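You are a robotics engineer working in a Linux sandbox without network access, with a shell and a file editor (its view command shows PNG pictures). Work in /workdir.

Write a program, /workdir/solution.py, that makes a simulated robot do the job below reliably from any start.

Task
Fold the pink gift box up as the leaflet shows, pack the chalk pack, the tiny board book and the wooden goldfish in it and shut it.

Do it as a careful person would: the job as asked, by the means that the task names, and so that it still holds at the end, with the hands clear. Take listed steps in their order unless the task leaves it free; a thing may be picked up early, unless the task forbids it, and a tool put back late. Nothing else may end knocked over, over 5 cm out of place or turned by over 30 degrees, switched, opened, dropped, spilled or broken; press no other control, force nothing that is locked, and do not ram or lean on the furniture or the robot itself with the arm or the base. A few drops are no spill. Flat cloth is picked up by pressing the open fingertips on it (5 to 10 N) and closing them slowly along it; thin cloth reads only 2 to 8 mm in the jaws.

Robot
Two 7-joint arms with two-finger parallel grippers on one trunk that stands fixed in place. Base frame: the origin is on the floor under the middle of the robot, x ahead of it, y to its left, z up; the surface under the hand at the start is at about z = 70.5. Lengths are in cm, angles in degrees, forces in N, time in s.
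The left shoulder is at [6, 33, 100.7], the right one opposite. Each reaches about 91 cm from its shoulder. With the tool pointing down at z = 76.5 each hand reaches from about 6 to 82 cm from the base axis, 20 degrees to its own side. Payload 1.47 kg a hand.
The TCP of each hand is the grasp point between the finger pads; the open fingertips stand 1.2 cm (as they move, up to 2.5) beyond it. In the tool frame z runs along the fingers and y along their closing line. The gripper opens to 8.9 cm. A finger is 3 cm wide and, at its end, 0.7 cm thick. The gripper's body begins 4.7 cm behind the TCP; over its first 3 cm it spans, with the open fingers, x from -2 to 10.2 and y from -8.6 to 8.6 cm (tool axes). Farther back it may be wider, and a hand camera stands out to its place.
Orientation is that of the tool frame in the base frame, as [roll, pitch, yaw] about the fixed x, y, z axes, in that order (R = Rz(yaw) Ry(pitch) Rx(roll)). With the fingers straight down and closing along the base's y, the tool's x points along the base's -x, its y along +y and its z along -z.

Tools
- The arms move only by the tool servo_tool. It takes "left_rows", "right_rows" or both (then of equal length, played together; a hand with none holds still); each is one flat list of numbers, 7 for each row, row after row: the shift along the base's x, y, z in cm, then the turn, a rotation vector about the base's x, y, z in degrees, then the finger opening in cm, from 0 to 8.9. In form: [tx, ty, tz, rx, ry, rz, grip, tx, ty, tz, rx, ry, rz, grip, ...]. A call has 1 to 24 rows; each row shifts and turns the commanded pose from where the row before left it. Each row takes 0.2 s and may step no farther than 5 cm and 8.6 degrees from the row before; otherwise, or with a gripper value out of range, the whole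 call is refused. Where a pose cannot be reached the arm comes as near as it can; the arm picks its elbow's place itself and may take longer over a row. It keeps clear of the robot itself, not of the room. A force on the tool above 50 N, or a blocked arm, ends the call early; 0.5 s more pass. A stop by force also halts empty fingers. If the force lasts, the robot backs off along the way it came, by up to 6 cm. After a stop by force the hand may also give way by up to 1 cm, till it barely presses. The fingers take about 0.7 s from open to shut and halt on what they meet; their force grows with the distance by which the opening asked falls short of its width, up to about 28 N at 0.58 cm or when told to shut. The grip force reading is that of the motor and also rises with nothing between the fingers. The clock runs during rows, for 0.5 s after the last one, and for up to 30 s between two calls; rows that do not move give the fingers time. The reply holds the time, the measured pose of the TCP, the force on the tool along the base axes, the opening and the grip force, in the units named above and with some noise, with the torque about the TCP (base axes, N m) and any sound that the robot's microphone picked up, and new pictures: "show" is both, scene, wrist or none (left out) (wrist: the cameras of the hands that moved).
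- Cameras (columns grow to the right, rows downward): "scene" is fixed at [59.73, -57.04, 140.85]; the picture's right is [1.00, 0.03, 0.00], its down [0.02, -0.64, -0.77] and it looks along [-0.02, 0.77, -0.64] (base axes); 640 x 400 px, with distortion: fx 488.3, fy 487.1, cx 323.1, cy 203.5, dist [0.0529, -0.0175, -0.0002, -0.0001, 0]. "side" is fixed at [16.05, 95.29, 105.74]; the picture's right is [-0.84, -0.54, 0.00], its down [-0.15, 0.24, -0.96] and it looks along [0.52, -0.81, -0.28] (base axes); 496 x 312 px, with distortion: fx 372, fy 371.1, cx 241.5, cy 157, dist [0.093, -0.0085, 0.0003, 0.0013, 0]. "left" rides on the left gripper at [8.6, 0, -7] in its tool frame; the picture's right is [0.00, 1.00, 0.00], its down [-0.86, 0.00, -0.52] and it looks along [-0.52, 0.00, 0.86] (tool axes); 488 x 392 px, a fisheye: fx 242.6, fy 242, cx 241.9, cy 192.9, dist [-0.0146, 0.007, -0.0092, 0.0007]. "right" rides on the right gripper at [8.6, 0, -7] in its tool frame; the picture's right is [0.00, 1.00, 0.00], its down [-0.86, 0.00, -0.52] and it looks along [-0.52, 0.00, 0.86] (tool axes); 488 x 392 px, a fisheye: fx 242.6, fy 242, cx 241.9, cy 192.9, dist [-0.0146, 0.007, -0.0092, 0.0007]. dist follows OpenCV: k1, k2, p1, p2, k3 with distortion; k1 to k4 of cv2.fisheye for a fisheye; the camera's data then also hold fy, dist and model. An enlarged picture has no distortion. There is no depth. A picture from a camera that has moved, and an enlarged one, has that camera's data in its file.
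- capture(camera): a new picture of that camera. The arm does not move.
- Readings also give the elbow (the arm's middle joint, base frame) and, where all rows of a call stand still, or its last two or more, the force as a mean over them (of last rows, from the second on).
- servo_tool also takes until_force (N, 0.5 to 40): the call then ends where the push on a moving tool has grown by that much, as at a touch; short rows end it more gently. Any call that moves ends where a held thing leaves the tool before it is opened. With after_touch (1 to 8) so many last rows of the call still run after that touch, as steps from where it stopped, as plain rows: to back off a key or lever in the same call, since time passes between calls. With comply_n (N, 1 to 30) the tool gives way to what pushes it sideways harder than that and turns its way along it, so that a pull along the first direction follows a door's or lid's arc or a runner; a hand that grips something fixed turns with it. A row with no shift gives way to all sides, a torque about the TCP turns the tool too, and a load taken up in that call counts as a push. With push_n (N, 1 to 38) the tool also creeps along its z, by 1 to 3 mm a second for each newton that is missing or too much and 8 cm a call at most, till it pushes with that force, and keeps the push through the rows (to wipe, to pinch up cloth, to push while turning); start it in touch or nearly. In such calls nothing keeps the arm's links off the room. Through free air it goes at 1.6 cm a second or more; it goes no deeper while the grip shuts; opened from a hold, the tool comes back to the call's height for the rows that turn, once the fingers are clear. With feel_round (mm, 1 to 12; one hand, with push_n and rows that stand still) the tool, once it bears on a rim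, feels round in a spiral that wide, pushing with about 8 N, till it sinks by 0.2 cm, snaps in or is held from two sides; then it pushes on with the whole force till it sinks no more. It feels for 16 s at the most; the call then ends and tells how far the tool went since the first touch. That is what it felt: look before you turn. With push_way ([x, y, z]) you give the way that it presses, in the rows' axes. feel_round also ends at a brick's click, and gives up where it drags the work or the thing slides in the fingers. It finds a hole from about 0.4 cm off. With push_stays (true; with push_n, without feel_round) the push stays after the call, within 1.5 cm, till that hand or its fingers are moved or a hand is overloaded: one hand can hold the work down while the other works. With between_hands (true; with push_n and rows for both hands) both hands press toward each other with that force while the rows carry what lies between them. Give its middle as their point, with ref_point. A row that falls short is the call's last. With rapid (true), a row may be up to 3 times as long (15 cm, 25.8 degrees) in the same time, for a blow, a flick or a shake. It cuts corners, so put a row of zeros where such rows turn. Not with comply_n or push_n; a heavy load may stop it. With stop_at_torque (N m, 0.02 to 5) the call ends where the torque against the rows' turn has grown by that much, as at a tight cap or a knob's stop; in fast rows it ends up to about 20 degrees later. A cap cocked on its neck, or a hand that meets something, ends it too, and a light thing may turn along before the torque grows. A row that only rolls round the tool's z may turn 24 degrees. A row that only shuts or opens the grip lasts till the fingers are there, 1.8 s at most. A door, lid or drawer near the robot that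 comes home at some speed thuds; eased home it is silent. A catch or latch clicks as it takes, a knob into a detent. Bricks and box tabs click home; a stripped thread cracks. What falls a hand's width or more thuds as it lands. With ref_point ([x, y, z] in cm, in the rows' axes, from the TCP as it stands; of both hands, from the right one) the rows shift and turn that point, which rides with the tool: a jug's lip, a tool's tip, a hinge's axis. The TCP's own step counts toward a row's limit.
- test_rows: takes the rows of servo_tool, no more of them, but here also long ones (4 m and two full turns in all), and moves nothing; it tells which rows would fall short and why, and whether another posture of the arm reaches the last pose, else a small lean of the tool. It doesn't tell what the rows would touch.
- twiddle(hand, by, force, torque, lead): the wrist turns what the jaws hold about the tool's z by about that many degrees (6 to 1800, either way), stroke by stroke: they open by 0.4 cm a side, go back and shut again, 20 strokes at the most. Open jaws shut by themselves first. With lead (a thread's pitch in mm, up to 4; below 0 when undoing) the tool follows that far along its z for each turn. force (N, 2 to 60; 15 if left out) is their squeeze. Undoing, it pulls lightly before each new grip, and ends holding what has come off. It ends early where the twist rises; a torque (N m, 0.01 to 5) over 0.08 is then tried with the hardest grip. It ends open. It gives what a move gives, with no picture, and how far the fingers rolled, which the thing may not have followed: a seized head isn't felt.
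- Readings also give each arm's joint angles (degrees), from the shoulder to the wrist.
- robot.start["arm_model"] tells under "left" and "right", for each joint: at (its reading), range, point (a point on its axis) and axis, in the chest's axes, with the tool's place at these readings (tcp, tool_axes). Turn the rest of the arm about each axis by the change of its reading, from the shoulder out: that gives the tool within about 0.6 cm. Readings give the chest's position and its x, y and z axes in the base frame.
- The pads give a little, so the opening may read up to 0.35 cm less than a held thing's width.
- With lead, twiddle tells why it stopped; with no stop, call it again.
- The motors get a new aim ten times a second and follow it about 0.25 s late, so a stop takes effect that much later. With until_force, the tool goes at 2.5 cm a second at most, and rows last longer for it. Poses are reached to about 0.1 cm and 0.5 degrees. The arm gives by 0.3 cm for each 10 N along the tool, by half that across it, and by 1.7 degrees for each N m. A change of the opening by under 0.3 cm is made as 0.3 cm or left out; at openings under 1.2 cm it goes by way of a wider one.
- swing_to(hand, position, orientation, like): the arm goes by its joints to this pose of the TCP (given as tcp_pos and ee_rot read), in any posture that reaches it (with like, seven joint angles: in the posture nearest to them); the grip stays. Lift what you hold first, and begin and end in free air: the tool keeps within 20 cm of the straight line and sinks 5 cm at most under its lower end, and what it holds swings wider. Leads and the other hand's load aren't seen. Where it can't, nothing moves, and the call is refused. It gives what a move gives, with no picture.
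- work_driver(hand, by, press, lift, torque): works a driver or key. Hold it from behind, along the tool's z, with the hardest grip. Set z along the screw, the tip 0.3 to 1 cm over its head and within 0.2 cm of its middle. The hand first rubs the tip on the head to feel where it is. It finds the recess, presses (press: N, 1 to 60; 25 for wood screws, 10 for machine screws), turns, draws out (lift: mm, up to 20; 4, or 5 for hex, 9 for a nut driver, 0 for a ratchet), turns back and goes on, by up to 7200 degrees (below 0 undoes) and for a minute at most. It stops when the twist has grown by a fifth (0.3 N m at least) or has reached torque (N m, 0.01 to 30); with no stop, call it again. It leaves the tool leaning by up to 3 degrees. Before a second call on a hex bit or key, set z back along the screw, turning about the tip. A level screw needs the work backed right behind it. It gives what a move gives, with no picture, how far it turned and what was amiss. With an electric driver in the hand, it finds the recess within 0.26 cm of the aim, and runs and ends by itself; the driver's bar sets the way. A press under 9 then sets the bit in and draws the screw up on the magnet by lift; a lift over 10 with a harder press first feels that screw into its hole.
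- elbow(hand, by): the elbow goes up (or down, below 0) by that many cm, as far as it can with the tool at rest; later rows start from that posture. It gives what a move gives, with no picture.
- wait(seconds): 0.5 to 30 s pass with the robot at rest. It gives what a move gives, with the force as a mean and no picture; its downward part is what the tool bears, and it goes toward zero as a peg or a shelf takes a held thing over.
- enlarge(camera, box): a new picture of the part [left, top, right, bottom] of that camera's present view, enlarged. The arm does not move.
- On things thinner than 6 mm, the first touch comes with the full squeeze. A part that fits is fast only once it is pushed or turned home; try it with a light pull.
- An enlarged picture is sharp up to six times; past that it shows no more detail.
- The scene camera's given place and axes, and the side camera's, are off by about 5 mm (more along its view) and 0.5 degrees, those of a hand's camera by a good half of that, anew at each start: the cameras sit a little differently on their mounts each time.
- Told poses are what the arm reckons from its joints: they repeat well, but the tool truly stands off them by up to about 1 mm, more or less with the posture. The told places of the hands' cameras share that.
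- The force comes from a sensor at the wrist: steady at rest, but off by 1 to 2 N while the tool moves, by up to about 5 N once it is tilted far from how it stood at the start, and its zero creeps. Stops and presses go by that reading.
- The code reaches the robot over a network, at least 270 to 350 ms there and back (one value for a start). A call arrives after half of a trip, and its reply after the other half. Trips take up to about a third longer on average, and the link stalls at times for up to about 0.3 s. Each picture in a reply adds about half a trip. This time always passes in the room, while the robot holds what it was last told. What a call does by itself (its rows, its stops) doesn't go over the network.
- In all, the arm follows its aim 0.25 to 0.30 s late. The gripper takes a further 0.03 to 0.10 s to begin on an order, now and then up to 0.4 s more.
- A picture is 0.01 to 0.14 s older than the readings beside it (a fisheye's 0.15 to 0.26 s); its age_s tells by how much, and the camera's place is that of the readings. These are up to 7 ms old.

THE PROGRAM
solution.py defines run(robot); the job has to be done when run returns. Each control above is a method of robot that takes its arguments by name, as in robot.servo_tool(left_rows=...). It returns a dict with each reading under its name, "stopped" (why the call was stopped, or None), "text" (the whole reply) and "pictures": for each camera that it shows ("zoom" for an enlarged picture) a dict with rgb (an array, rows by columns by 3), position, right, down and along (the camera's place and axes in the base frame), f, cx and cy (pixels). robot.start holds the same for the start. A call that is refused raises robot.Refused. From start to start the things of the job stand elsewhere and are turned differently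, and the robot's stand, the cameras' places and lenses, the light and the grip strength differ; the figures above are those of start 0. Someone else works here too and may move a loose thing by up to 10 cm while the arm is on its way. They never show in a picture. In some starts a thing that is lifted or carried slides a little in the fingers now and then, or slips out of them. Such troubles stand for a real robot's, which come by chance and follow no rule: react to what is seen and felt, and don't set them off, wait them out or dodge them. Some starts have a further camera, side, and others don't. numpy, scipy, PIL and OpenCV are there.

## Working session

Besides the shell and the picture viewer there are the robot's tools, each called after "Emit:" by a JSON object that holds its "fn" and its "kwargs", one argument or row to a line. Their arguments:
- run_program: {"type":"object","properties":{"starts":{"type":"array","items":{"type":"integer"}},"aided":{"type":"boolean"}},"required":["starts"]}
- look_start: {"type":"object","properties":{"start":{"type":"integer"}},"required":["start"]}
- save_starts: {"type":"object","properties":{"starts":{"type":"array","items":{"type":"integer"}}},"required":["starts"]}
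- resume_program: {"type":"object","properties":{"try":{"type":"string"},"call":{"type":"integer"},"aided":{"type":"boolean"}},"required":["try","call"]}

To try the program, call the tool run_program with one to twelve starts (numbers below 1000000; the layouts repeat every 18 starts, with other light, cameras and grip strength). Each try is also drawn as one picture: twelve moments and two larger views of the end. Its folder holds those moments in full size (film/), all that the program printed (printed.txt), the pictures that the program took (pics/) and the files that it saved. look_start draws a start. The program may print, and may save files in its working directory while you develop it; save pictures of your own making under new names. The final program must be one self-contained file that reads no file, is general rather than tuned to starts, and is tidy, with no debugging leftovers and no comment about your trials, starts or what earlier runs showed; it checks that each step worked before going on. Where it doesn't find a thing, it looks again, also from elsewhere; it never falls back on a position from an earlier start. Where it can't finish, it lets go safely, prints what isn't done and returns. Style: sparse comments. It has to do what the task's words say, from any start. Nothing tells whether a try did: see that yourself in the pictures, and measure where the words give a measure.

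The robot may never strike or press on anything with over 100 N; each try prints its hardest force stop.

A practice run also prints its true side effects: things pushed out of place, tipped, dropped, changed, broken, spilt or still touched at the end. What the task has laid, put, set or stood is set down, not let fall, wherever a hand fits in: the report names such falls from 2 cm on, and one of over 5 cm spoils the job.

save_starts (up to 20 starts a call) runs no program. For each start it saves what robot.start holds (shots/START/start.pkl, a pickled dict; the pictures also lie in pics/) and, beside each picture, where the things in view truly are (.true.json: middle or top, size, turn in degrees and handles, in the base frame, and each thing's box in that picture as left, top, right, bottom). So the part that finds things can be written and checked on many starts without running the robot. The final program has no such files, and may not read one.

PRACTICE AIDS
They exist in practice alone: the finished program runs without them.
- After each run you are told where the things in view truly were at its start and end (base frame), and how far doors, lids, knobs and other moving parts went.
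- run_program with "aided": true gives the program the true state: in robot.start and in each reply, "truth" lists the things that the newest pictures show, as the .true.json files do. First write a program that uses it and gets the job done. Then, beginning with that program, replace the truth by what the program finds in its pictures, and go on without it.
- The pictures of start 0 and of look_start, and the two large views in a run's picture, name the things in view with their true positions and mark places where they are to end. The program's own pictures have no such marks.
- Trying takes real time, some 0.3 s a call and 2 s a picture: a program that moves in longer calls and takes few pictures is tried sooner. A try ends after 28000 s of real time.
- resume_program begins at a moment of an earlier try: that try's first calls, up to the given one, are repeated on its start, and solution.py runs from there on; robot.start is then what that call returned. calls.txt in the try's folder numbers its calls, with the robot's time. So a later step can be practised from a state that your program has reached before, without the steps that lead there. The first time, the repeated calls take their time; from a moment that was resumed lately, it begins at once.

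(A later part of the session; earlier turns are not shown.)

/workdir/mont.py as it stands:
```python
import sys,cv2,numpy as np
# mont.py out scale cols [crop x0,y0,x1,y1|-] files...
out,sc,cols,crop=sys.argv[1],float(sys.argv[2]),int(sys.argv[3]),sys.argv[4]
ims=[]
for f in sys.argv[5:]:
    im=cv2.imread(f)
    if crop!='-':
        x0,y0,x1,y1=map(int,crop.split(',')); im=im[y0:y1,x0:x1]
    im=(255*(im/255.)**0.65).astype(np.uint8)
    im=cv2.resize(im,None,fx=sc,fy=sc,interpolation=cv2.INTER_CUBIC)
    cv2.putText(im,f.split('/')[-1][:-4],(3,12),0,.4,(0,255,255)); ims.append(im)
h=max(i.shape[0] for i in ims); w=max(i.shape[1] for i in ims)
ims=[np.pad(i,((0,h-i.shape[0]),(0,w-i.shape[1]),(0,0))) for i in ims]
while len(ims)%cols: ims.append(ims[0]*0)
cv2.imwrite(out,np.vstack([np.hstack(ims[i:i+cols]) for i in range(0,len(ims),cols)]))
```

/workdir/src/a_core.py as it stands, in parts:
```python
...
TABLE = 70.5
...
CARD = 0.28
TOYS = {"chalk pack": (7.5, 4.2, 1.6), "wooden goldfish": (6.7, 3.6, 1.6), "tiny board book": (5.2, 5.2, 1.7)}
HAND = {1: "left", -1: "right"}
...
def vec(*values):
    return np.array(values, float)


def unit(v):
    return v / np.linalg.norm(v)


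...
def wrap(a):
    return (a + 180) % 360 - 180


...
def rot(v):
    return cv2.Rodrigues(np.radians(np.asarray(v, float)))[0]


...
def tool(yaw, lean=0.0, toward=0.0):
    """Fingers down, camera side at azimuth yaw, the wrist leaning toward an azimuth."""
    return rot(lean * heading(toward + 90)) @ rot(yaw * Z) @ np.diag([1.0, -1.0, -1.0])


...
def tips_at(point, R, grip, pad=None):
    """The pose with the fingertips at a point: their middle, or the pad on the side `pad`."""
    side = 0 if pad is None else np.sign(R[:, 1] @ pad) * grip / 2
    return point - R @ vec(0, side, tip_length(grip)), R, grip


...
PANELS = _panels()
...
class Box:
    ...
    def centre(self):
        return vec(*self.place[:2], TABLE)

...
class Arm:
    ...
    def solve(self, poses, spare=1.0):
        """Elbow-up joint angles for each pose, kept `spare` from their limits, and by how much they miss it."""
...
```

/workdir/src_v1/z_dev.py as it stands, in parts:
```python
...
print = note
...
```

View /workdir/start0/pics/000_scene.png

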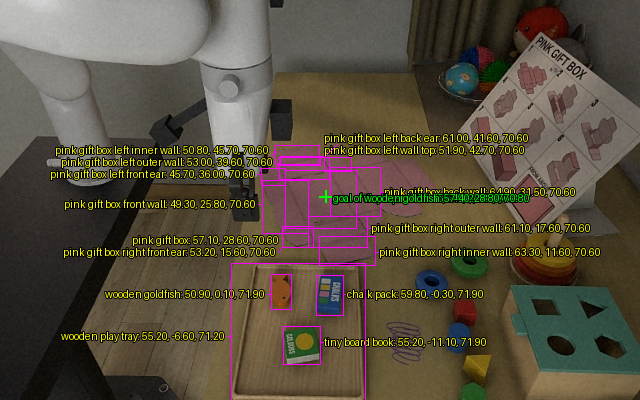

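```bash
cd /workdir; python3 mont.py v/m.png 0.8 4 - shots/0/pics/000_left.png shots/0/pics/000_right.png shots/5/pics/000_left.png shots/5/pics/000_right.png shots/7/pics/000_left.png shots/7/pics/000_right.png shots/16/pics/000_left.png shots/16/pics/000_right.png; for i in 1 2 3 4 5 6 7 8 9; do echo "--- x$i"; cat dev/x$i.py; done | head -220
```

```text
--- x1
def run(robot):
    job = dev_job(robot); bot = job.bot
    true_look(job)
    bot.swing(1, job.box.world([tips_at(vec(0, 11, 25), tool(90), 8.9)])[0])
    bot.swing(-1, job.box.world([shifted(holder_pose(2.8, 22, 0), 22 * Z)], -1)[0])
    job.drag(vec(42.5, 20.5, -8))
    job.rise(1, 15); true_look(job)
    job.drag(vec(42.5, 20.5, 0))
    job.rise(1, 15); job.glide(1, shifted(front_way(0), vec(0, 5, 18)))
    true_look(job); note(bot.reading["left_joint angles"])
    job.hold(-1, 2.8, 1.5, 0); true_look(job)
    job.fold_front(); true_look(job, "FRONT"); note(bot.reading["left_joint angles"])
    job.let_go(-1, 18)
    job.glide(1, tips_at(vec(20, 10, 18), tool(108), 0))
    job.glide(-1, shifted(holder_pose(-1.2, 8, 180), 16 * Z))
    job.hold(-1, -1.2, 2, 180); true_look(job)
    job.lift_back(); true_look(job, "BACKLIFT")
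--- x2
def run(robot):
    job = dev_job(robot); bot = job.bot
    true_look(job)
    job.let_go(-1, 6)
    job.hold(-1, 0, 4.5, 0, 26); true_look(job)
    job.rise(1, 12)
    job.prise(1, "front", vec(-11.15, -4, 0), -U, "front", tool(90), 14, 39); true_look(job)
    job.rise(1, 12)
    job.prise(1, "left wing", vec(20.2, 10.2, 0), vec(0.948, 0.317, 0), "lid", tool(108.5), 8.5, 51); true_look(job)
    job.rise(1, 15)
--- x3
def run(robot):
    job = dev_job(robot); bot = job.bot
    true_look(job)
    bot.swing(1, job.box.world([tips_at(vec(0, 11, 25), tool(90), 8.9)])[0])
    bot.swing(-1, job.box.world([shifted(holder_pose(2.8, 22, 0), 22 * Z)], -1)[0])
    goal = vec(42.2, 22, 0)
    for i in range(4):
        d = goal - job.box.place
        if abs(d[0]) < 0.7 and abs(d[1]) < 1.5 and abs(d[2]) < 3: break
        job.drag(job.box.place + d * [1.1, 1.1, 1.3]); true_look(job)
    job.hold(1, 2.8, 1.5, 0); true_look(job)
    job.fold_front(); true_look(job, "FRONT"); note(bot.reading["right_joint angles"])
    job.let_go(1, 18)
    job.glide(1, tips_at(vec(20, 10, 18), tool(108), 0))
    job.glide(-1, shifted(holder_pose(-1.2, 8, 180), 16 * Z))
    job.hold(-1, -1.2, 2, 180); true_look(job)
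    job.prise_lid(); job.rise(1, 8); true_look(job, "PRISED")
    job.lift_back(); job.rise(1, 26); true_look(job, "BACKLIFT")
    job.let_go(-1, 12)
    job.hold(-1, 0, 14.2, 180); true_look(job)
    job.fold_back(); true_look(job, "BACK")
--- x4
@guarded
def run(robot):
    job = dev_job(robot); bot = job.bot
    true_look(job); job.box.angles["lid"] = 16
    job.fold_back(); true_look(job, "BACK"); need(job, back=(60, 100), lid=(0, 30))
    job.crease_back(); true_look(job, "BACK"); need(job, back=(70, 100), lid=(0, 30))
    job.let_go(-1, 16)
    job.glide(-1, shifted(holder_pose(-1.2, 4, 180), 12 * Z))
    job.hold(-1, -1.2, 4, 180); true_look(job)
--- x5
@guarded
def run(robot):
    job = dev_job(robot); bot = job.bot
    true_look(job)
    job.let_go(-1, 16)
    job.glide(1, tips_at(vec(-2, 22, 24), tool(20), 0))
    job.clamp(-1, vec(43, 23, -5)); true_look(job, "CLAMP")
    job.fold_ear(1, "back"); job.rise(1, 16); true_look(job, "BEAR")
    job.fold_ear(1, "front"); job.rise(1, 16); true_look(job, "FEAR"); need(job, left_front_ear=(70, 110), left_back_ear=(70, 110))
    job.prise_side(1); job.rise(1, 8); true_look(job, "PRISED"); need(job, left_inner=(22, 50))
    job.fold_side(1); true_look(job, "SIDE")
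--- x6
@guarded
def run(robot):
    job = dev_job(robot); bot = job.bot
    true_look(job)
    job.square_lid(1); true_look(job, "UP"); need(job, back=(80, 95), lid=(-15, 7))
    job.glide(1, tips_at(vec(-2, 22, 24), tool(180), 5))
    job.lift_side(1); true_look(job, "LIFT"); need(job, left_top=(30, 60))
    job.roll_side(1); true_look(job, "SIDE", "left"); need(job, left_outer=(85, 95))
    job.unclamp(-1); job.glide(-1, tips_at(vec(-2, 22, 24), tool(20), 0)); true_look(job, "FREE")
    job.clamp(1); true_look(job, "CLAMP"); WATCH[0] = False
    job.fold_ear(-1, "back"); job.rise(-1, 16); true_look(job, "BEAR")
    job.fold_ear(-1, "front"); job.rise(-1, 16); true_look(job, "FEAR"); need(job, right_front_ear=(70, 110), right_back_ear=(70, 110))
    job.lift_side(-1); true_look(job, "LIFT"); need(job, right_top=(30, 60)); WATCH[0] = True
    job.roll_side(-1); true_look(job, "SIDE", "right")
--- x7
@guarded
def run(robot):
    job = dev_job(robot); bot = job.bot
    true_look(job)
    job.go(-1, [tips_at(vec(-2, 24, 14), tool(180), 0)])
    job.unclamp(1); true_look(job)
    job.seat_side(1); true_look(job, "SEATED")
    job.glide(1, tips_at(vec(-2, 26, 22), tool(180), 0))
    for toy, v in (("chalk pack", 2.9), ("wooden goldfish", -3.2)):
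        job.take(-1, toy, true_toy(job, toy)[0], 1.0)
        job.stow(-1, toy, v, 1.0); true_look(job, "STOWED"); toys_in_box(job, "right")
        if v > 0: job.go(-1, [tips_at(vec(0, 22, 9), tool(180, 10, 180), 5)])
    job.spread(-1, -0.3); toys_in_box(job, "right")
    job.go(-1, [tips_at(vec(0, 22, 9), tool(180, 10, 180), 5)])
    toy = "tiny board book"
    job.take(-1, toy, true_toy(job, toy)[0], 0.7)
    job.stow(-1, toy, -0.3, 0.7, 0.9); true_look(job, "STOWED"); toys_in_box(job, "right")
    job.go(-1, [tips_at(vec(0, 22, 9), tool(180, 10, 180), 5)]); true_look(job, "PACKED")
--- x8
@guarded
def run(robot):
    job = dev_job(robot); bot = job.bot
    true_look(job); job.box.angles.update(back=90, lid=-2)
    job.unpinch(1); job.park(1, 90)
    job.bend_flap(1); true_look(job, "FLAP", "left"); note(bot.reading["left_joint angles"]); need(job, flap=(35, 75))
    job.crease_flap(1)
    job.release_side(-1); job.park(-1, 30)
    back, lid = 90, job.box.angles["lid"]
    job.go(1, [flap_fork(back, l, 3.2, 0) for l in span(lid, 30, 4)], turn=4, rest=2); watch(job, 1, "lid 30")
    job.go(1, [flap_fork(back, l, 3.2, 0) for l in span(30, 10, 4)], turn=4, rest=2); watch(job, 1, "lid 10")
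    job.go(1, [flap_fork(back, 10, 3.2, g) for g in span(0, 4.5, 0.5)], rest=2); watch(job, 1, "open")
    job.go(1, [flap_fork(back, 10, -7, 4.5)], step=1); true_look(job, "CREASED", "left"); true_look(job, "CREASED", "right"); note(bot.reading["left_joint angles"])
--- x9
@guarded
def run(robot):
    job = dev_job(robot); bot = job.bot
    bot.aim[1] = bot.aim[1][:2] + (0.0,)
    true_look(job)
    back = 90
    job.go(1, [flap_fork(back, 10, 3.2, g) for g in span(0.8, 8.6, 0.5)], rest=2); watch(job, 1, "open")
    job.go(1, [shifted(flap_fork(back, 10, 3.2, 8.6), 0.8 * U)], rest=2); watch(job, 1, "open")
    job.go(1, [shifted(flap_fork(back, 10, -7, 8.6), 0.8 * U)], step=1); true_look(job, "CREASED", "left"); true_look(job, "CREASED", "right"); note(bot.reading["left_joint angles"])
    bot.call("wait", seconds=10); true_look(job, "CREASED")
    lid = job.box.angles["lid"]
    job.glide(1, shifted(apex_way(lid), 6 * Z)); job.go(1, [shifted(apex_way(lid), 3 * Z)], rest=4); watch(job, 1, "over")
    note(bot.reading["left_joint angles"])
```

View /workdir/v/m.png

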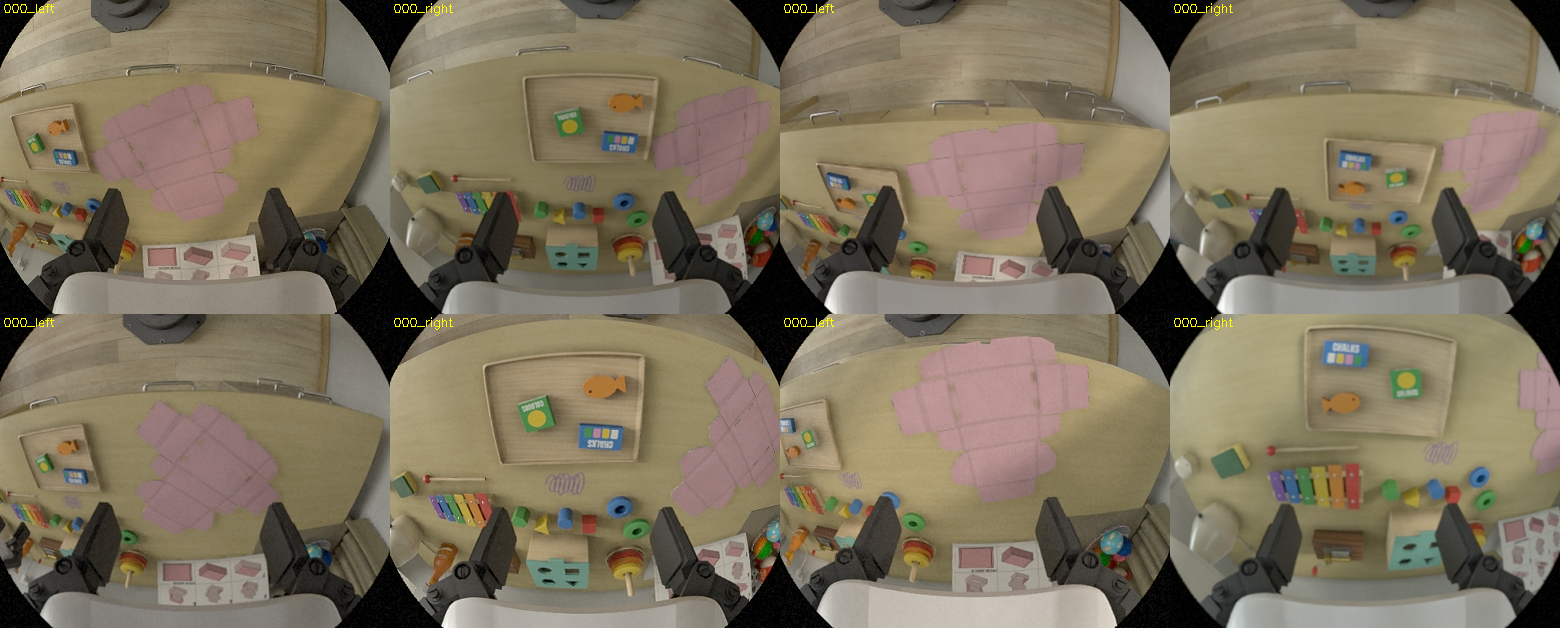

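```bash
cd /workdir; df -h . | tail -1; du -sh runs; ls runs/056_start2 runs/056_start2/pics | head -30; cat > r3.py <<'E'
exec(open('src/a_core.py').read())
import pickle,json,time
for n in range(18):
    st=pickle.load(open(f'shots/{n}/start.pkl','rb')); T={}
    for c in ('scene','left','right'):
        for t in json.load(open(f'shots/{n}/pics/000_{c}.true.json'))['things']: T[t['name']]=t
    A={s:Arm(st,h) for s,h in HAND.items()}
    line='%2d '%n
    for toy,(l,w,h) in TOYS.items():
        t=T[toy]; c=t['centre']; line+='| %s %3.0f %3.0f %4.0f '%(toy[:5],c[0],c[1],t['yaw'])
        for s in (-1,1):
            for lean in (0,10,20,30):
                P=[tips_at(vec(c[0],c[1],z),tool(t['yaw']+k,lean,t['yaw']+k),w) for k in range(0,360,90 if l==w else 180) for z in (71.7,76)]
                P=[(p+1.0*unit(p-15*R[:,2]-A[s].shoulder),R) for p,R,g in P]
                m=A[s].solve(P,4)[1].reshape(-1,2).max(1)
                line+=str((m<.1).sum())
            line+=' '
    print(line)
t=time.time(); A[1].solve(P*250); print(len(P)*250,time.time()-t)
print(list(T)); print(T['wooden play tray'])
E
python3 r3.py
```

```text
/dev/vda        252G  2.0G   80G   3% /
550M	runs
runs/056_start2:
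calls.txt
film
film.png
log.txt
pics
printed.txt
solution.py

runs/056_start2/pics:
587_scene.json
587_scene.png
588_scene.json
588_scene.png
590_scene.json
590_scene.png
592_scene.json
592_scene.png
594_scene.json
594_scene.png
596_scene.json
596_scene.png
598_scene.json
598_scene.png
600_scene.json
600_scene.png
602_scene.json
602_scene.png
604_scene.json
604_scene.png
 0 | chalk  60  -0  -95 2221 2222 | woode  51   0  -82 2222 2222 | tiny   55 -11  -78 4444 4422 
 1 | chalk  53 -26   83 2222 0011 | woode  62 -27   96 2222 0000 | tiny   58 -16  100 4444 4222 
 2 | chalk  54 -12  -98 2222 2211 | woode  45 -11  -85 2222 2222 | tiny   49 -23  -81 3343 4222 
 3 | chalk  65  -7  -94 2221 2111 | woode  56  -7  -81 2222 2211 | tiny   61 -18  -77 3344 0122 
 4 | chalk  48  -9  -16 2222 2221 | woode  46 -18   -3 2222 2211 | tiny   58 -16    1 4444 4222 
 5 | chalk  67 -10   81 2221 0011 | woode  76 -11   94 0011 0000 | tiny   72   0   98 0112 0222 
 6 | chalk  56 -18   77 2222 2111 | woode  64 -20   90 2222 0001 | tiny   62  -9   94 4443 4222 
 7 | chalk  61 -17  -93 2222 0011 | woode  52 -17  -80 2222 2111 | tiny   57 -28  -76 4444 0001 
 8 | chalk  65  -4  -94 2221 2111 | woode  56  -3  -81 2222 2221 | tiny   61 -14  -77 3443 0222 
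 9 | chalk  61  -7 -101 2222 2211 | woode  52  -5  -88 2222 2222 | tiny   55 -17  -84 4444 4222 
10 | chalk  59 -31   88 2222 0000 | woode  68 -30  101 2222 0000 | tiny   63 -20  105 3343 0011 
11 | chalk  57 -22   86 2222 0111 | woode  66 -22   99 2222 0000 | tiny   61 -11  103 4443 4222 
12 | chalk  49 -23   77 2222 2111 | woode  58 -25   90 2222 0001 | tiny   55 -14   94 4444 4422 
13 | chalk  61  -6  -90 2222 2211 | woode  52  -7  -77 2222 2221 | tiny   58 -17  -73 3344 0222 
14 | chalk  63   2  -88 2211 2221 | woode  54   2  -75 2222 2222 | tiny   60  -9  -71 3443 4322 
15 | chalk  64 -22 -169 1121 0000 | woode  62 -14 -156 1221 0111 | tiny   53 -21 -152 4444 4222 
16 | chalk  48 -29   82 2222 0111 | woode  57 -30   95 2222 0001 | tiny   53 -19   99 3444 4222 
17 | chalk  56 -16    2 2222 2111 | woode  57 -25   15 1222 0000 | tiny   68 -19   19 3433 0001 
2000 0.3829305171966553
['pink gift box', 'chalk pack', 'pink gift box inside', 'tiny board book', 'wooden goldfish', 'wooden play tray', 'pink gift box right inner wall', 'blue cylinder block', 'pink gift box right front ear', 'pink gift box front wall', 'pink gift box right wall top', 'blue stacking ring', 'green hexagon block', 'yellow triangle block', 'red cube block', 'pink gift box right back ear']
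{'name': 'wooden play tray', 'centre': [63.1, -19.8, 71.2], 'size': [27.0, 20.0, 1.4], 'yaw': 7.0, 'tilt': 0, 'foot_top_z': [70.5, 71.9], 'box': [131, 30, 322, 231]}
```

```bash
cd /workdir; cat > src/b_sight.py <<'E'


# ---------------------------------------------------------------- pictures

CELL = 0.25
CORNER = vec(25, -55)
GROUND = np.stack(np.meshgrid(np.arange(25, 105, CELL), np.arange(-55, 75, CELL), [0.0], indexing="ij"), -1)[:, :, 0]


def sample(image, pixels):
    flat = pixels.reshape(-1, pixels.shape[-2], 2).astype(np.float32)
    return cv2.remap(image, flat[..., 0], flat[..., 1], cv2.INTER_LINEAR).reshape(pixels.shape[:-1] + image.shape[2:])


def pinkness(rgb):
    r, g, b = np.moveaxis(np.log(rgb + 3), -1, 0)
    return r + b - 2 * g


class View:
    """A hand camera's picture; `mount` is the shift and turn by which that camera is off its told place."""

    def __init__(self, picture, mount):
        self.picture, self.mount = picture, mount
        self.rgb = cv2.GaussianBlur(picture["rgb"].astype(np.float32), (0, 0), 0.7)
        self.axes = Rotation.from_matrix(np.array([picture[k] for k in ("right", "down", "along")]).T).as_matrix()
        self.centre, self.focal = vec(picture["cx"], picture["cy"]), vec(picture["f"], picture["fy"])
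        rows, columns = np.indices(self.rgb.shape[:2])
        x, y = (columns - self.centre[0]) / self.focal[0], (rows - self.centre[1]) / self.focal[1]
        between_fingers = (np.abs(x) < 0.28) & (y < 0.56)
        self.open = ((np.hypot(x, y) < 0.98) & ((y < 0.11) | between_fingers)).astype(np.float32)

    @property
    def position(self):
        return self.picture["position"] + self.axes @ self.mount[:3]

    def project(self, points):
        local = (points - self.position) @ (self.axes @ rot(self.mount[3:]))
        radius = np.hypot(local[..., 0], local[..., 1]) + 1e-9
        angle = np.arctan2(radius, local[..., 2])
        bent = np.minimum(angle, 1.2)
        angle = angle * (1 + bent ** 2 * np.polyval(self.picture["dist"][::-1], bent ** 2))
        return self.centre + self.focal * local[..., :2] * (angle / radius)[..., None]

    def from_above(self, height):
        """The picture laid on a level plane, and where it shows that plane."""
        pixels = self.project(GROUND + height * Z)
        return sample(self.rgb, pixels), sample(self.open, pixels) > 0.99


def cells(points):
    index = np.round((points[..., :2] - CORNER) / CELL).astype(int)
    return tuple(np.clip(index[..., i], 0, GROUND.shape[i] - 1) for i in (0, 1))


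def stamp(outlines, yaw, radius):
    mask, n = np.zeros((2 * radius + 1,) * 2, np.uint8), radius
    for outline in outlines:
        points = np.asarray(outline) @ rot(yaw * Z)[:2, :2].T / CELL + n
        cv2.fillPoly(mask, [np.round(points[:, ::-1] * 16).astype(np.int32)], 1, shift=4)
    return mask.astype(np.float32)


def match(evidence, outlines, yaws, rim):
    """Where a flat shape lies best: evidence for it inside, against it in a rim all round. Returns x, y, yaw, score."""
    radius = int((max(np.linalg.norm(o, axis=1).max() for o in outlines) + rim) / CELL) + 2
    padded, best = np.pad(evidence.astype(np.float32), radius), (0, 0, 0, -1)
    for yaw in yaws:
        inside = stamp(outlines, yaw, radius)
        around = cv2.dilate(inside, np.ones((int(2 * rim / CELL) + 1,) * 2)) - inside
        scores = cv2.matchTemplate(padded, (inside / inside.sum() - around / around.sum()) / 2, cv2.TM_CCORR)
        at = np.unravel_index(scores.argmax(), scores.shape)
        if scores[at] > best[3]:
            best = (*GROUND[at][:2], yaw, scores[at])
    return vec(*best)


def rectangle(length, width):
    return np.array([(1, 1), (-1, 1), (-1, -1), (1, -1)]) * (length / 2, width / 2)


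def find_blank(views):
    evidence = np.zeros(GROUND.shape[:2])
    for view in views:
        rgb, seen = view.from_above(TABLE + CARD)
        evidence += seen * np.clip((pinkness(rgb) - 0.08) / 0.1, -1, 1)
    outlines = [panel[3] for panel in PANELS.values()]
    yaw = match(np.clip(evidence, -1, 1), outlines, range(-180, 180, 8), 2.0)[2]
    found = match(np.clip(evidence, -1, 1), outlines, yaw + np.arange(-5, 6), 2.0)
    return found[:3] if found[3] > 0.65 else None


class Room:
    """The table's near edge, the tray, and how far each spot is from the tray and from other things."""

    def __init__(self, views, box):
        tint, weight = np.zeros(GROUND.shape[:2] + (2,)), np.zeros(GROUND.shape[:2]) + 1e-9
        blank = cv2.dilate(footprint([panel[3] for panel in PANELS.values()], box.place), np.ones((13, 13))) > 0
        beside = (cv2.dilate(blank.astype(np.uint8), np.ones((25, 25))) > 0) & (GROUND[..., 0] > box.place[0] - 4) & ~blank
        edges = []
        for view in views:
            rgb, seen = view.from_above(TABLE)
            rgb = cv2.GaussianBlur(rgb, (0, 0), 1.2)
            colour = np.stack([pinkness(rgb), np.log((rgb[..., 0] + 3) / (rgb[..., 1] + 3))], -1)
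            if (seen & beside).sum() < 300:
                continue
            colour -= np.median(colour[seen & beside], axis=0)
            nearness = seen / np.linalg.norm(GROUND + TABLE * Z - view.position, axis=-1) ** 8 * 1e12
            tint += colour * nearness[..., None]
            weight += nearness
        self.tint = tint / weight[..., None]
        self.seen = weight > 1e-6


def footprint(outlines, place):
    mask = np.zeros(GROUND.shape[:2], np.uint8)
    for outline in outlines:
        points = (np.asarray(outline) @ rot(place[2] * Z)[:2, :2].T + place[:2] - CORNER) / CELL
        cv2.fillPoly(mask, [np.round(points[:, ::-1] * 16).astype(np.int32)], 1, shift=4)
    return mask
E
cat > t2.py <<'E'
import pickle,json,time,sys
exec(open('src/a_core.py').read()); exec(open('src/b_sight.py').read())
np.set_printoptions(precision=2,suppress=True,linewidth=200)
ims=[]
for n in range(18):
    st=pickle.load(open(f'shots/{n}/start.pkl','rb')); T={}
    for c in ('scene','left','right'):
        for t in json.load(open(f'shots/{n}/pics/000_{c}.true.json'))['things']: T[t['name']]=t
    b=T['pink gift box']; true=vec(*b['centre'][:2],wrap(b['yaw']+90))
    views=[View(st['pictures'][h],np.zeros(6)) for h in ('left','right')]
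    t=time.time(); p=find_blank(views); print(n,p-true if p is not None else None,time.time()-t)
    r=Room(views,Box(*p))
    if n in (0,3,5,9,13,16):
        a=[v.from_above(TABLE) for v in views]
        im=np.where(a[1][1][...,None]&(GROUND[...,1:2]<12),a[1][0],a[0][0]*a[0][1][...,None])[...,::-1]*1.4
        ims.append(np.hstack([im]+[np.repeat((128+r.tint[...,i:i+1]*k)*r.seen[...,None],3,2) for i,k in((0,400),(1,700))]))
cv2.imwrite('v/m.png',np.clip(np.vstack(ims[:4]),0,255).astype(np.uint8))
print(st['pictures']['left'].keys())
E
python3 t2.py
```

```text
0 [ 0.15 -0.1   0.  ] 0.4971656799316406
1 [-0.65  0.05  0.  ] 0.4400355815887451
2 [-0.4 -0.2  0. ] 0.5025789737701416
3 [-0.7  -0.15  1.  ] 0.43563175201416016
4 [ 0.   -0.45  0.  ] 0.4561009407043457
5 [-0.4  -0.35 -1.  ] 0.4945371150970459
6 [-0.7  -0.75  0.  ] 0.4825618267059326
7 [ 0.25 -0.45  0.  ] 0.42418527603149414
8 [-0.8   0.15  0.  ] 0.4169347286224365
9 [ 0.   -0.25  1.  ] 0.40824055671691895
10 [-0.35  0.    0.  ] 0.38791728019714355
11 [-0.45 -0.35  1.  ] 0.3862924575805664
12 [ 0.   -0.35  0.  ] 0.4148690700531006
13 [-0.45 -0.45  1.  ] 0.44443464279174805
14 [ 0.15 -0.15  0.  ] 0.3689906597137451
15 [0.1  0.05 0.  ] 0.3962137699127197
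16 [-0.2  -0.55  1.  ] 0.3747389316558838
17 [ 0.4 -0.3  0. ] 0.3866705894470215
dict_keys(['position', 'right', 'down', 'along', 'f', 'cx', 'cy', 'fy', 'dist', 'model', 'age_s', 'rgb'])
```

View /workdir/v/m.png

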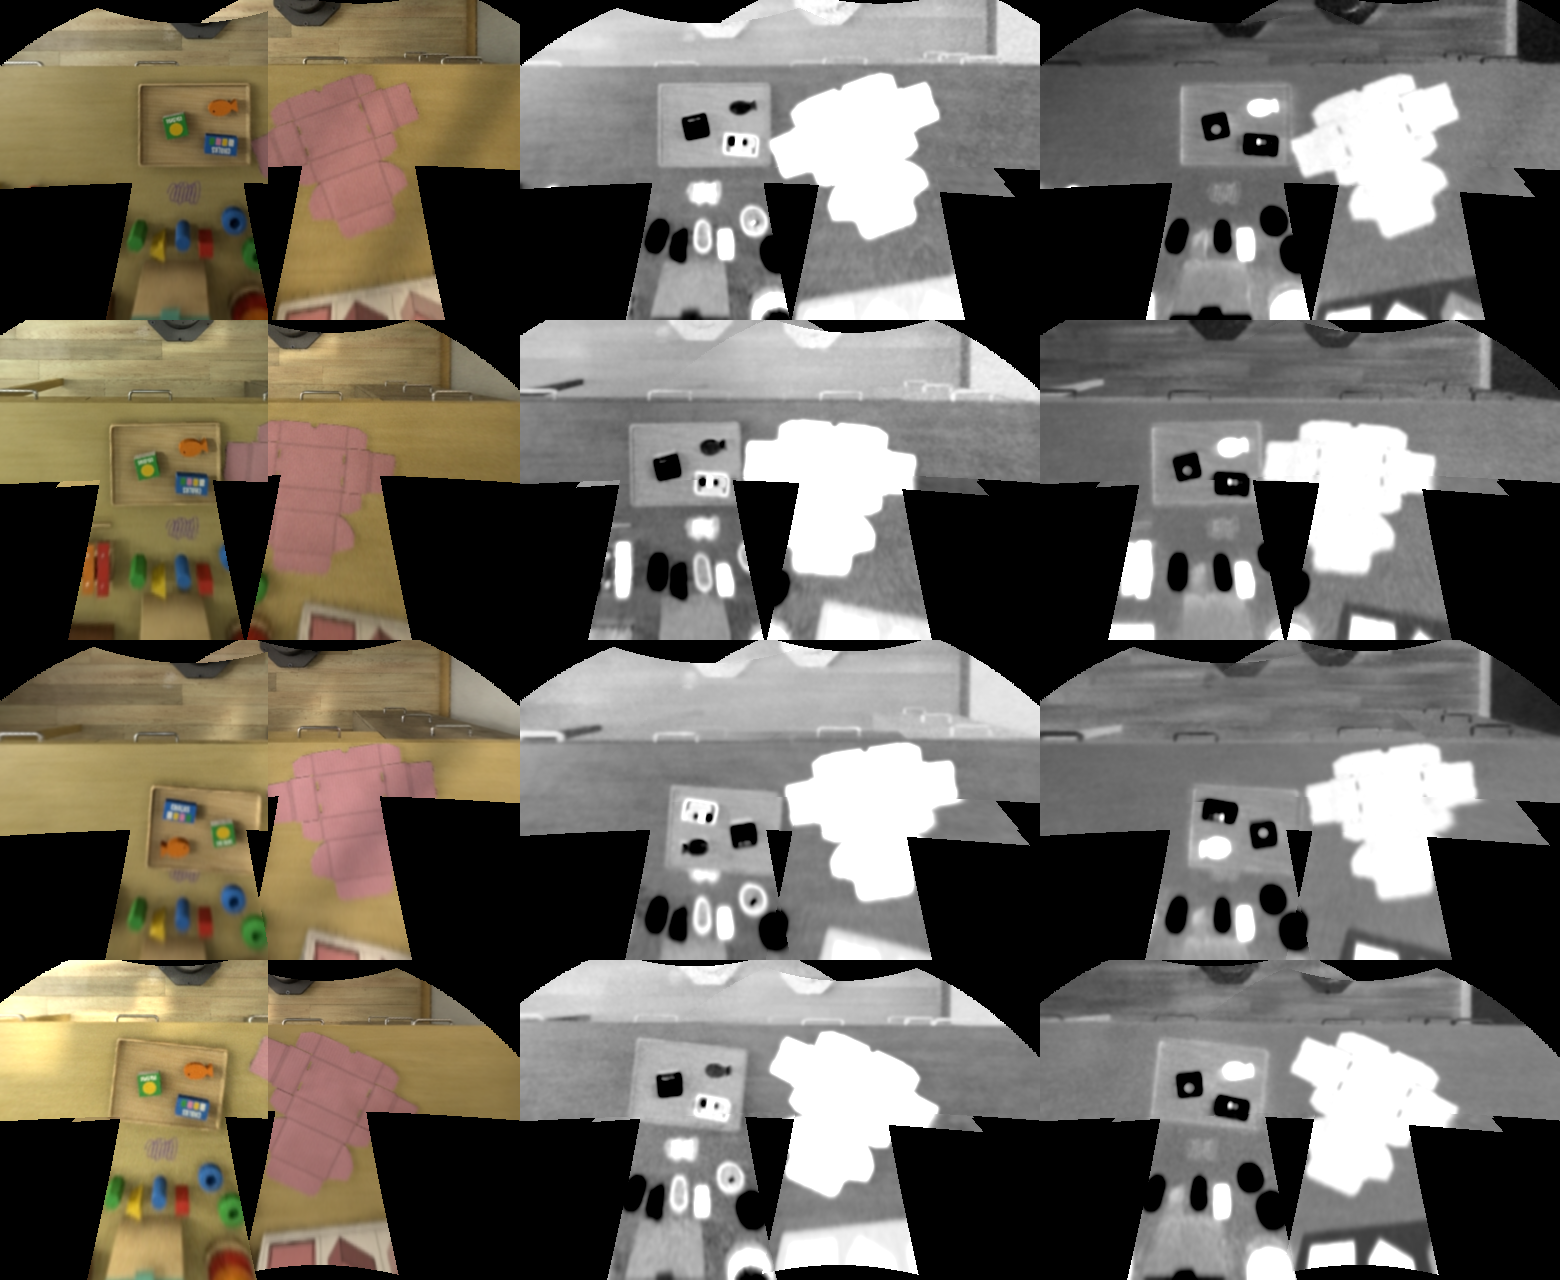

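```bash
cd /workdir; grep -hE "^(FRONT|PRISED|BACKLIFT|BACK|CLAMP|BEAR|FEAR|UP|LIFT|SIDE|FREE|SEATED|FLAP|WING|END)" runs/0[2-5]*/log.txt | sed -E 's/ t [0-9.]+ n [0-9]+ \(array//; s/\[\]$//' | cut -c1-170 | tail -48; grep -hE "stopped|  ! " runs/0[2-5]*/log.txt | sed -E 's/[0-9.]+/N/g' | sort | uniq -c | sort -rn | cut -c1-230 | head -30; grep -h "until_force" runs/042*/calls.txt | head -2 | cut -c1-400
```

```text
PRISED([43.2 , 22.6 , -5.07]), 0, 70.7) back=75 front=90 lfe=93 li=23 rbe=-1 rfe=-1 
PRISED([43.2 , 22.6 , -5.07]), 0, 70.7) back=75 front=90 lfe=93 li=23 rbe=-1 rfe=-1 
SIDE([43.2 , 22.7 , -4.94]), 0, 70.6) front=90 lbe=86 lfe=90 li=73 lo=52 lt=26 lid=17 rfe=-1 
SIDE([43.2, 22.7, -4.8]), 0, 70.6) front=90 lbe=87 lfe=90 li=73 lo=52 lt=34 lid=17 rfe=-1 
SIDE([43.2 , 22.7 , -4.96]), 0, 70.7) front=90 lbe=87 lfe=90 li=72 lo=52 lt=29 lid=17 rfe=-1 
SIDE([43.2 , 22.7 , -4.94]), 0, 70.6) front=90 lbe=86 lfe=90 li=73 lo=52 lt=28 lid=17 rfe=-1 
SIDE([43.2 , 22.6 , -4.94]), 0, 70.7) front=90 lbe=88 lfe=93 li=27 lo=69 lt=46 lid=17 rfe=-1 
LIFT([43.2 , 22.5 , -4.71]), 0, 70.7) back=75 front=90 lfe=93 li=36 lid=17 rbe=-1 rfe=-1 
LIFT([43.2 , 22.7 , -4.86]), 0, 70.7) back=76 front=90 lfe=93 li=18 lo=51 lt=33 rbe=-1 rfe=-1 
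SIDE([43.2 , 22.7 , -4.94]), 0, 70.7) front=90 lbe=87 lfe=90 li=70 lo=52 lt=35 lid=17 rfe=-1 
UP([43.3, 22.7, -4.7]), 0, 70.7) back=86 front=90 lfe=93 lid=14 rbe=-1 rfe=-1 
LIFT([43.3 , 22.6 , -5.22]), 0, 70.7) back=85 front=90 lfe=93 li=6 lt=50 lid=14 rbe=-1 rfe=-1 
SIDE([43.2 , 22.6 , -4.96]), 0, 70.7) flap=1 front=90 lbe=90 lfe=90 li=99 lo=90 lt=80 lid=14 rfe=-1 ro=1 
FREE([43.3 , 22.7 , -5.02]), 0, 70.6) back=88 flap=1 front=90 lbe=90 lfe=90 li=99 lo=90 lt=80 lid=14 
CLAMP([43.4, 22.6, -5.2]), 0, 70.7) back=88 flap=1 front=90 lbe=90 lfe=90 li=99 lo=90 lt=80 lid=14 rfe=-1 
BEAR([43.5, 22.6, -4.7]), 0, 70.7) back=89 front=90 lbe=90 lfe=90 li=99 lo=90 lt=80 lid=14 rfe=-1 
FEAR([43.5, 22.6, -5.2]), 0, 70.7) back=89 front=90 lbe=90 lfe=90 li=99 lo=90 lt=80 lid=14 rfe=92 
UP([43.5, 22.6, -5.2]), 0, 70.7) back=90 front=90 lbe=90 lfe=90 li=99 lo=90 lt=80 lid=14 rfe=92 
LIFT([43.7 , 23.  , -5.22]), 1, 70.7) back=89 front=90 lbe=90 lfe=90 li=99 lo=90 lt=80 lw=-1 ri=-2 rt=-2 rw=-10 
UP([43.1 , 22.7 , -5.09]), 0, 70.7) back=24 front=90 lbe=88 lfe=93 lid=13 rbe=-1 rfe=-1 
UP([43.2 , 22.9 , -5.01]), 0, 70.7) back=80 flap=-2 front=90 lfe=93 lid=10 rbe=-1 rfe=-1 
UP([43.2 , 22.8 , -5.01]), 0, 70.7) back=83 front=90 lfe=93 lid=-2 rbe=-1 rfe=-1 
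LIFT([43.2 , 22.6 , -4.86]), 0, 70.7) back=83 front=90 lfe=93 li=9 lo=51 lt=44 rbe=-1 rfe=-1 
SIDE([43.2 , 22.7 , -4.86]), 0, 70.7) back=83 front=90 lbe=90 lfe=90 li=103 lo=90 lt=76 rfe=-1 ro=1 
FREE([43.5 , 22.6 , -4.35]), 0, 70.6) back=83 front=90 lbe=90 lfe=90 li=103 lo=90 lt=76 lid=-2 
CLAMP([43.6 , 22.6 , -3.86]), 0, 70.7) back=83 front=90 lbe=90 lfe=90 li=102 lo=90 lt=77 lid=-2 rfe=-1 ro=1 
BEAR([43.7 , 22.7 , -3.85]), 0, 70.7) back=83 front=90 lbe=90 lfe=90 li=102 lo=90 lt=77 lid=-2 rfe=-1 
FEAR([43.8 , 22.6 , -4.05]), 0, 70.7) back=83 front=90 lbe=90 lfe=90 li=102 lo=90 lt=77 lid=-2 rfe=93 
LIFT([43.8, 22.7, -4.2]), 0, 70.7) back=84 front=90 lbe=89 lfe=90 li=102 lo=90 lt=78 ri=10 ro=51 rt=44 
SIDE([43.8 , 22.6 , -4.44]), 0, 70.7) front=90 lbe=90 li=101 lo=90 lt=78 rbe=90 rfe=90 ri=102 ro=90 rt=77 
SEATED([43.8 , 22.6 , -4.44]), 0, 70.7) front=90 lfe=90 li=101 lo=90 lt=78 rbe=89 rfe=90 ri=89 ro=90 rt=90 
SEATED([43.8 , 22.6 , -4.56]), 0, 70.7) back=89 front=90 lbe=90 li=86 lo=90 lt=95 lid=-2 rt=90 
WINGS([ 38.5 ,  27.4 , -48.97]), 90, 76.0) flap=1 front=90 li=86 lt=94 lw=95 lid=35 rfe=90 ri=85 ro=90 rt=94 rw=-1 
WINGS([44.  , 22.6 , -4.38]), 0, 70.7) back=90 lbe=90 lfe=90 li=86 lo=90 lt=94 lw=92 lid=-2 rt=90 rw=78 
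FLAP([48.7 , 22.3 , -4.14]), 0, 70.6) flap=32 front=90 lbe=90 lfe=90 li=86 lo=90 lt=94 lw=92 lid=7 rt=92 rw=70 
WINGS([44.  , 22.6 , -4.05]), 0, 70.7) back=90 front=90 lt=94 lw=92 lid=-2 rbe=90 ri=90 ro=90 rt=90 rw=92 
FLAP([44.  , 22.6 , -4.04]), 0, 70.7) back=89 flap=54 front=90 li=86 lw=92 lid=-1 rfe=90 ri=90 ro=90 rt=90 rw=92 
FLAP([44.1 , 22.6 , -4.36]), 0, 70.7) back=90 flap=46 front=90 lt=94 lw=92 lid=1 rfe=90 ri=90 ro=90 rt=90 rw=92 
FLAP([44.  , 22.6 , -4.05]), 0, 70.7) back=89 flap=47 front=90 li=86 lt=94 lw=92 rfe=90 ri=90 ro=90 rt=90 rw=92 
END([42. , 22.8, -4.7]), 0, 70.6) back=91 flap=104 front=90 li=86 lt=94 lw=92 lid=49 ri=90 ro=90 rt=89 rw=92 
END([40.2 , 23.  , -5.51]), 0, 70.6) back=91 flap=104 front=90 li=86 lo=90 lt=94 lw=92 lid=66 ro=90 rt=89 rw=92 
END([44.3 , 22.5 , -3.86]), 0, 70.6) back=91 flap=53 front=90 li=86 lo=90 lt=94 lw=92 lid=48 rfe=90 ro=90 rt=89 rw=92 
END([44.2 , 22.5 , -3.86]), 0, 70.6) back=91 flap=43 front=91 li=86 lo=90 lt=94 lw=92 lid=53 rfe=90 ro=90 rt=89 rw=92 
END([44.2 , 22.5 , -3.86]), 0, 70.6) back=91 flap=43 front=91 li=86 lo=90 lt=94 lw=92 lid=53 rfe=90 ro=90 rt=89 rw=92 
FLAP([43.9 , 22.6 , -3.76]), 0, 70.6) back=90 lfe=90 li=86 lo=90 lt=94 lw=92 lid=-2 rbe=90 ri=90 rt=89 rw=92 
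END([43.1 , 22.6 , -4.86]), 0, 70.6) back=91 flap=97 front=89 lo=90 lt=94 lw=92 lid=82 ro=90 rt=89 rw=92 
END([43.1 , 22.6 , -4.65]), 0, 70.6) back=91 flap=88 front=89 li=86 lo=90 lt=94 lw=92 lid=92 ri=90 ro=90 rt=89 rw=92 
END([43.1 , 22.6 , -4.65]), 0, 70.6) back=91 flap=88 front=89 li=86 lo=90 lt=94 lw=92 lid=92 ri=90 ro=90 rt=89 rw=92 
     27    ! N ['stops so far: N, the hardest at N N']
     10    ! N ['left hand out of reach, approached as far as the arm can: row N (row N: the arm is stretched; short by N cm and N degrees)']
      8    ! N ['left hand out of reach, approached as far as the arm can: row N (row N: joint N, N at its end (N is at the shoulder); short by N cm and N degrees)']
      6    stopped N stopped in row N (left hand): the held thing left the tool; the commanded pose is now the 
      4    stopped N stopped in row N (left hand): the held thing left the tool; the commanded pose is now the measured one
      3    ! N ['heard: click, click']
      2    stopped N stopped in row N (left hand): the force on the tool passed its limit at N N (the readings are from after the stop); the
      2    ! N ['right hand out of reach, approached as far as the arm can: row N (row N: the arm is stretched; short by N cm and N degrees)']
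      2    ! N ['right hand out of reach, approached as far as the arm can: row N (row N: joint N at its end (N is at the shoulder); short by N cm and N degrees)']
      2    ! N ['left hand out of reach, approached as far as the arm can: row N (row N: joint N at its end (N is at the shoulder); short by N cm and N degrees)']
      2    ! N ["left hand out of reach, approached as far as the arm can: row N (row N: the arm would meet the robot's body; short by N cm and N degrees)"]
      1    stopped N stopped in row N (left hand): the force on the tool passed its limit at N N (the readings
```

```bash
cd /workdir; grep -hE "^(FRONT|PRISED|BACKLIFT|BACK) " runs/0[2-5]*/log.txt | sed -E 's/ t [0-9.]+ n [0-9]+ \(array//; s/\[\]$//' | cut -c1-170 | head -24; head -12 runs/042*/calls.txt | cut -c1-250; grep -h "stopped" runs/*/calls.txt | sed -E 's/[0-9.]+/N/g' | sed -E 's/.*stopped/stopped/' | sort | uniq -c | sort -rn | head -8 | cut -c1-250; grep -l "wing 160" runs/*/log.txt | tail -2; grep -B3 -A14 "wing 40" $(grep -l "wing 160" runs/*/log.txt | tail -1) | cut -c1-190
```

```text
FRONT([43.8 , 20.9 ,  0.34]), 0, 70.6)  
BACKLIFT([43.5 , 20.6 ,  0.99]), 0, 70.6) lw=1 lid=-1 
FRONT([42.7 , 22.  ,  0.34]), 0, 70.6) front=83 lfe=-1 rfe=-1 
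PRISED([42.4 , 22.2 ,  1.17]), 0, 70.6) front=83 lfe=-1 lw=1 lid=12 rfe=-1 
BACKLIFT([42.5 , 22.2 ,  0.66]), 0, 70.6) back=25 front=83 lfe=-1 lid=18 rfe=-1 
BACK([42.4 , 22.  ,  0.66]), 0, 70.6) back=38 flap=-10 front=67 lid=58 rfe=-1 
BACKLIFT([42.5 , 22.2 ,  0.66]), 0, 70.6) back=5 front=83 lfe=-1 lid=11 rfe=-1 
BACK([42.3 , 22.  ,  0.66]), 0, 70.7) back=31 flap=-1 front=79 lid=73 rfe=-1 
PRISED([39.6 , 13.7 , -7.07]), 0, 70.6) back=29 front=83 lbe=1 lfe=2 lw=28 lid=59 
BACKLIFT([42.5 , 22.2 ,  0.34]), 0, 70.6) back=28 front=83 lfe=-1 lid=16 rfe=-1 
BACK([42.4 , 22.  ,  0.66]), 0, 70.7) back=55 flap=-1 front=77 lid=54 rfe=-1 
BACK([42.4 , 22.  ,  0.66]), 0, 70.6) back=74 flap=2 front=83 lid=18 rfe=-1 
BACK([42.4 , 22.  ,  0.66]), 0, 70.7) back=86 flap=2 front=81 lid=18 rbe=-1 rfe=-1 
PRISED([43.2 , 22.6 , -5.07]), 0, 70.7) back=75 front=90 lfe=93 li=23 rbe=-1 rfe=-1 
PRISED([43.2 , 22.6 , -5.07]), 0, 70.7) back=75 front=90 lfe=93 li=23 rbe=-1 rfe=-1 
1 0.2 s capture
2 5.7 s swing_to
3 9.5 s swing_to
4 11.8 s servo_tool
5 13.2 s servo_tool
6 15.4 s servo_tool
7 17.7 s servo_tool
8 22.0 s servo_tool
9 23.2 s servo_tool
10 24.9 s servo_tool
11 25.9 s servo_tool
12 27.1 s servo_tool
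runs/045_start2/log.txt
runs/046_start2/log.txt
look t 940.1 n 1 (array([44.  , 22.6 , -4.56]), 0, 70.6) back=90 lbe=90 lfe=90 li=86 lo=90 lt=94 lw=92 lid=-2 rt=90 []
  park -1 [ 78.2 -13.4 -44.8 135.3   9.8  42.3 121.3]
       -1 [ 32.3  -9.4  -0.1 134.6  22.5  44.6 112.1]
  wing 40    err [ 0.22 -0.19  0.12] [-0. -0. -0.] F [ 2.1 -2.1 -1.4] w 0.00 | back=90 lbe=90 li=86 lt=94 lw=92 lid=-3 ri=89 ro=90 rt=90 rw=31 | d [-0.2  0.1 -0.6] tilt 0 n 8
  wing 90    err [ 0.16 -0.16 -0.01] [-0.  0. -0.] F [ 0.9 -2.4 -2.2] w 0.00 | back=90 lbe=90 lt=94 lw=92 lid=-3 rbe=90 ri=89 ro=90 rt=90 rw=84 | d [-0.1  0.1 -0.2] tilt 0 n 10
  wing 130   err [ 0.18 -0.14  0.08] [-0.  0. -0.] F [-0.3 -2.4 -1.2] w 0.00 | back=90 front=90 lbe=90 lt=94 lw=92 lid=-2 ri=89 ro=90 rt=90 rw=127 | d [0.  0.1 0. ] tilt 0 n 12
  wing 160   err [ 0.03 -0.14  0.06] [-0.  0.  1.] F [-1.3 -1.6 -0.5] w 0.00 | back=90 front=90 lbe=90 lt=94 lw=92 lid=-2 ri=89 ro=90 rt=90 rw=155 | d [0.1 0.  0.2] tilt 0 n 14
RWING t 985.3 n 18 (array([44. , 22.6, -4.2]), 0, 70.7) back=90 lbe=90 li=86 lo=90 lt=94 lw=92 lid=-2 ro=90 rt=90 rw=92 []
  park -1 [  76.2  -12.9  -43.2  134.8    9.9   43.  -149.8]
       -1 [  31.7   -8.9    0.1  134.1   22.9   45.2 -158.9]
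  side grip  err [ 0.04 -0.    0.01] [ 0.  0. -0.] F [-0.2 -0.4 -0.3] w 0.97 | back=90 front=90 lt=94 lw=92 lid=-2 rbe=90 ri=90 ro=90 rt=90 rw=92 | d [0.  0.  0.1] tilt 0 n 25
WINGS t 1003.8 n 26 (array([44.  , 22.6 , -4.05]), 0, 70.7) back=90 front=90 lt=94 lw=92 lid=-2 rbe=90 ri=90 ro=90 rt=90 rw=92 []
  flap grip  err [ 0.07 -0.07 -0.08] [-0. -0. -0.] F [-0.2  0.1  0. ] w 0.28 | back=90 front=90 li=86 lw=92 lid=-3 rbe=90 ri=90 ro=90 rt=90 rw=92 | d [0. 0. 0.] tilt 0 n 30
  flap 25    err [-0.02 -0.12  0.02] [-0.  0. -0.] F [-1.8 -0.4 -0.1] w 0.32 | back=89 flap=23 front=90 lt=94 lw=92 rbe=90 ri=90 ro=90 rt=90 rw=92 | d [ 0.1  0.  -0.3] tilt 0 n 32
  flap 50    err [-0.   -0.09  0.03] [-0.  0. -0.] F [-1.4  1.   2.3] w 0.28 | back=89 flap=48 front=90 li=86 lt=94 lw=92 ri=90 ro=90 rt=90 rw=92 | d [0. 0. 0.] tilt 0 n 34
  flap 75    err [-0.02 -0.08  0.1 ] [-0. -0. -0.] F [-1.3  0.2  4.3] w 0.28 | back=89 flap=74 front=90 li=86 lt=94 lw=92 ri=90 ro=90 rt=90 rw=92 | d [0. 0. 0.] tilt 0 n 36
  flap 100   err [-0.05 -0.11  0.16] [-0. -0. -0.] F [-1.   0.4  3.7] w 0.28 | back=89 flap=99 front=90 li=86 lt=94 lw=92 ri=90 ro=90 rt=90 rw=92 | d [0. 0. 0.] tilt 0 n 38
  eased      err [-0.01 -0.08  0.07] [-0.  0. -0.] F [0.2 0.4 4.7] w 0.32 | back=89 flap=55 front=90 li=86 lt=94 lw=92 lid=-1 ri=90 ro=90 rt=90 rw=92 | d [ 0.   0.  -0.3] tilt 0 n 41
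```

```bash
cd /workdir; f=$(grep -l "wing 160" runs/*/log.txt | tail -1); d=$(dirname $f); sed -n '/^@guarded/,$p' $d/solution.py; grep -h "touch\|grown\|until" runs/*/printed.txt runs/*/log.txt | head -5 | cut -c1-300
```

```text
@guarded
def run(robot):
    job = dev_job(robot); bot = job.bot
    true_look(job); job.box.angles.update(back=90, lid=-2)
    job.park(-1)
    job.fold_wing(-1, 160); true_look(job, "RWING", "right")
    job.park(-1, 180); job.grip_side(-1); true_look(job, "WINGS")
    job.go(1, [job.planned(1)[:2] + (3.0,)], rest=3)
    job.bend_flap(1); true_look(job, "FLAP", "left"); note(bot.reading["left_joint angles"]); need(job, flap=(40, 75))
    job.crease_flap(1)
    job.release_side(-1); job.park(-1, 180)
    back, lid = 90, job.box.angles["lid"]
    for lo, hi in ((lid, 20), (20, 40), (40, 58)):
        job.go(1, [flap_fork(back, l, 3.4, 0) for l in span(lo, hi, 4)], turn=4, rest=2); watch(job, 1, "lid %d" % hi)
    bot.call("wait", seconds=5)
    job.go(1, [flap_fork(back, l, 3.4, 0) for l in span(58, 35, 4)], turn=4, rest=2); watch(job, 1, "lid 35")
    job.go(1, [flap_fork(back, 35, 3.4, g) for g in span(0, 4.5, 0.5)], rest=2); watch(job, 1, "open")
    job.go(1, [flap_fork(back, 35, -7, 4.5)], step=1); true_look(job, "CREASED", "left"); true_look(job, "CREASED", "right")
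touch t 25.1 l tcp [51.98, 55.92, 71.71] rot [-180.0, 0.0, 179.9] F [0.2, 0.0, 0.3] w 8.88 
touch t 34.3 l tcp [52.01, 56.08, 72.61] rot [-180.0, 0.0, 180.0] F [0.0, -0.1, 0.5] w 6.0 
touch t 43.4 l tcp [52.09, 56.02, 72.97] rot [-180.0, 0.0, 180.0] F [-0.1, -0.2, 0.2] w 3.0 
touch t 52.2 l tcp [52.08, 56.02, 73.01] rot [-180.0, 0.0, 180.0] F [-0.2, 0.1, 0.1] w 1.48 
touch t 61.4 l tcp [52.05, 55.97, 72.93] rot [-180.0, 0.0, 180.0] F [-0.4, 0.1, 0.9] w 0.0 
```

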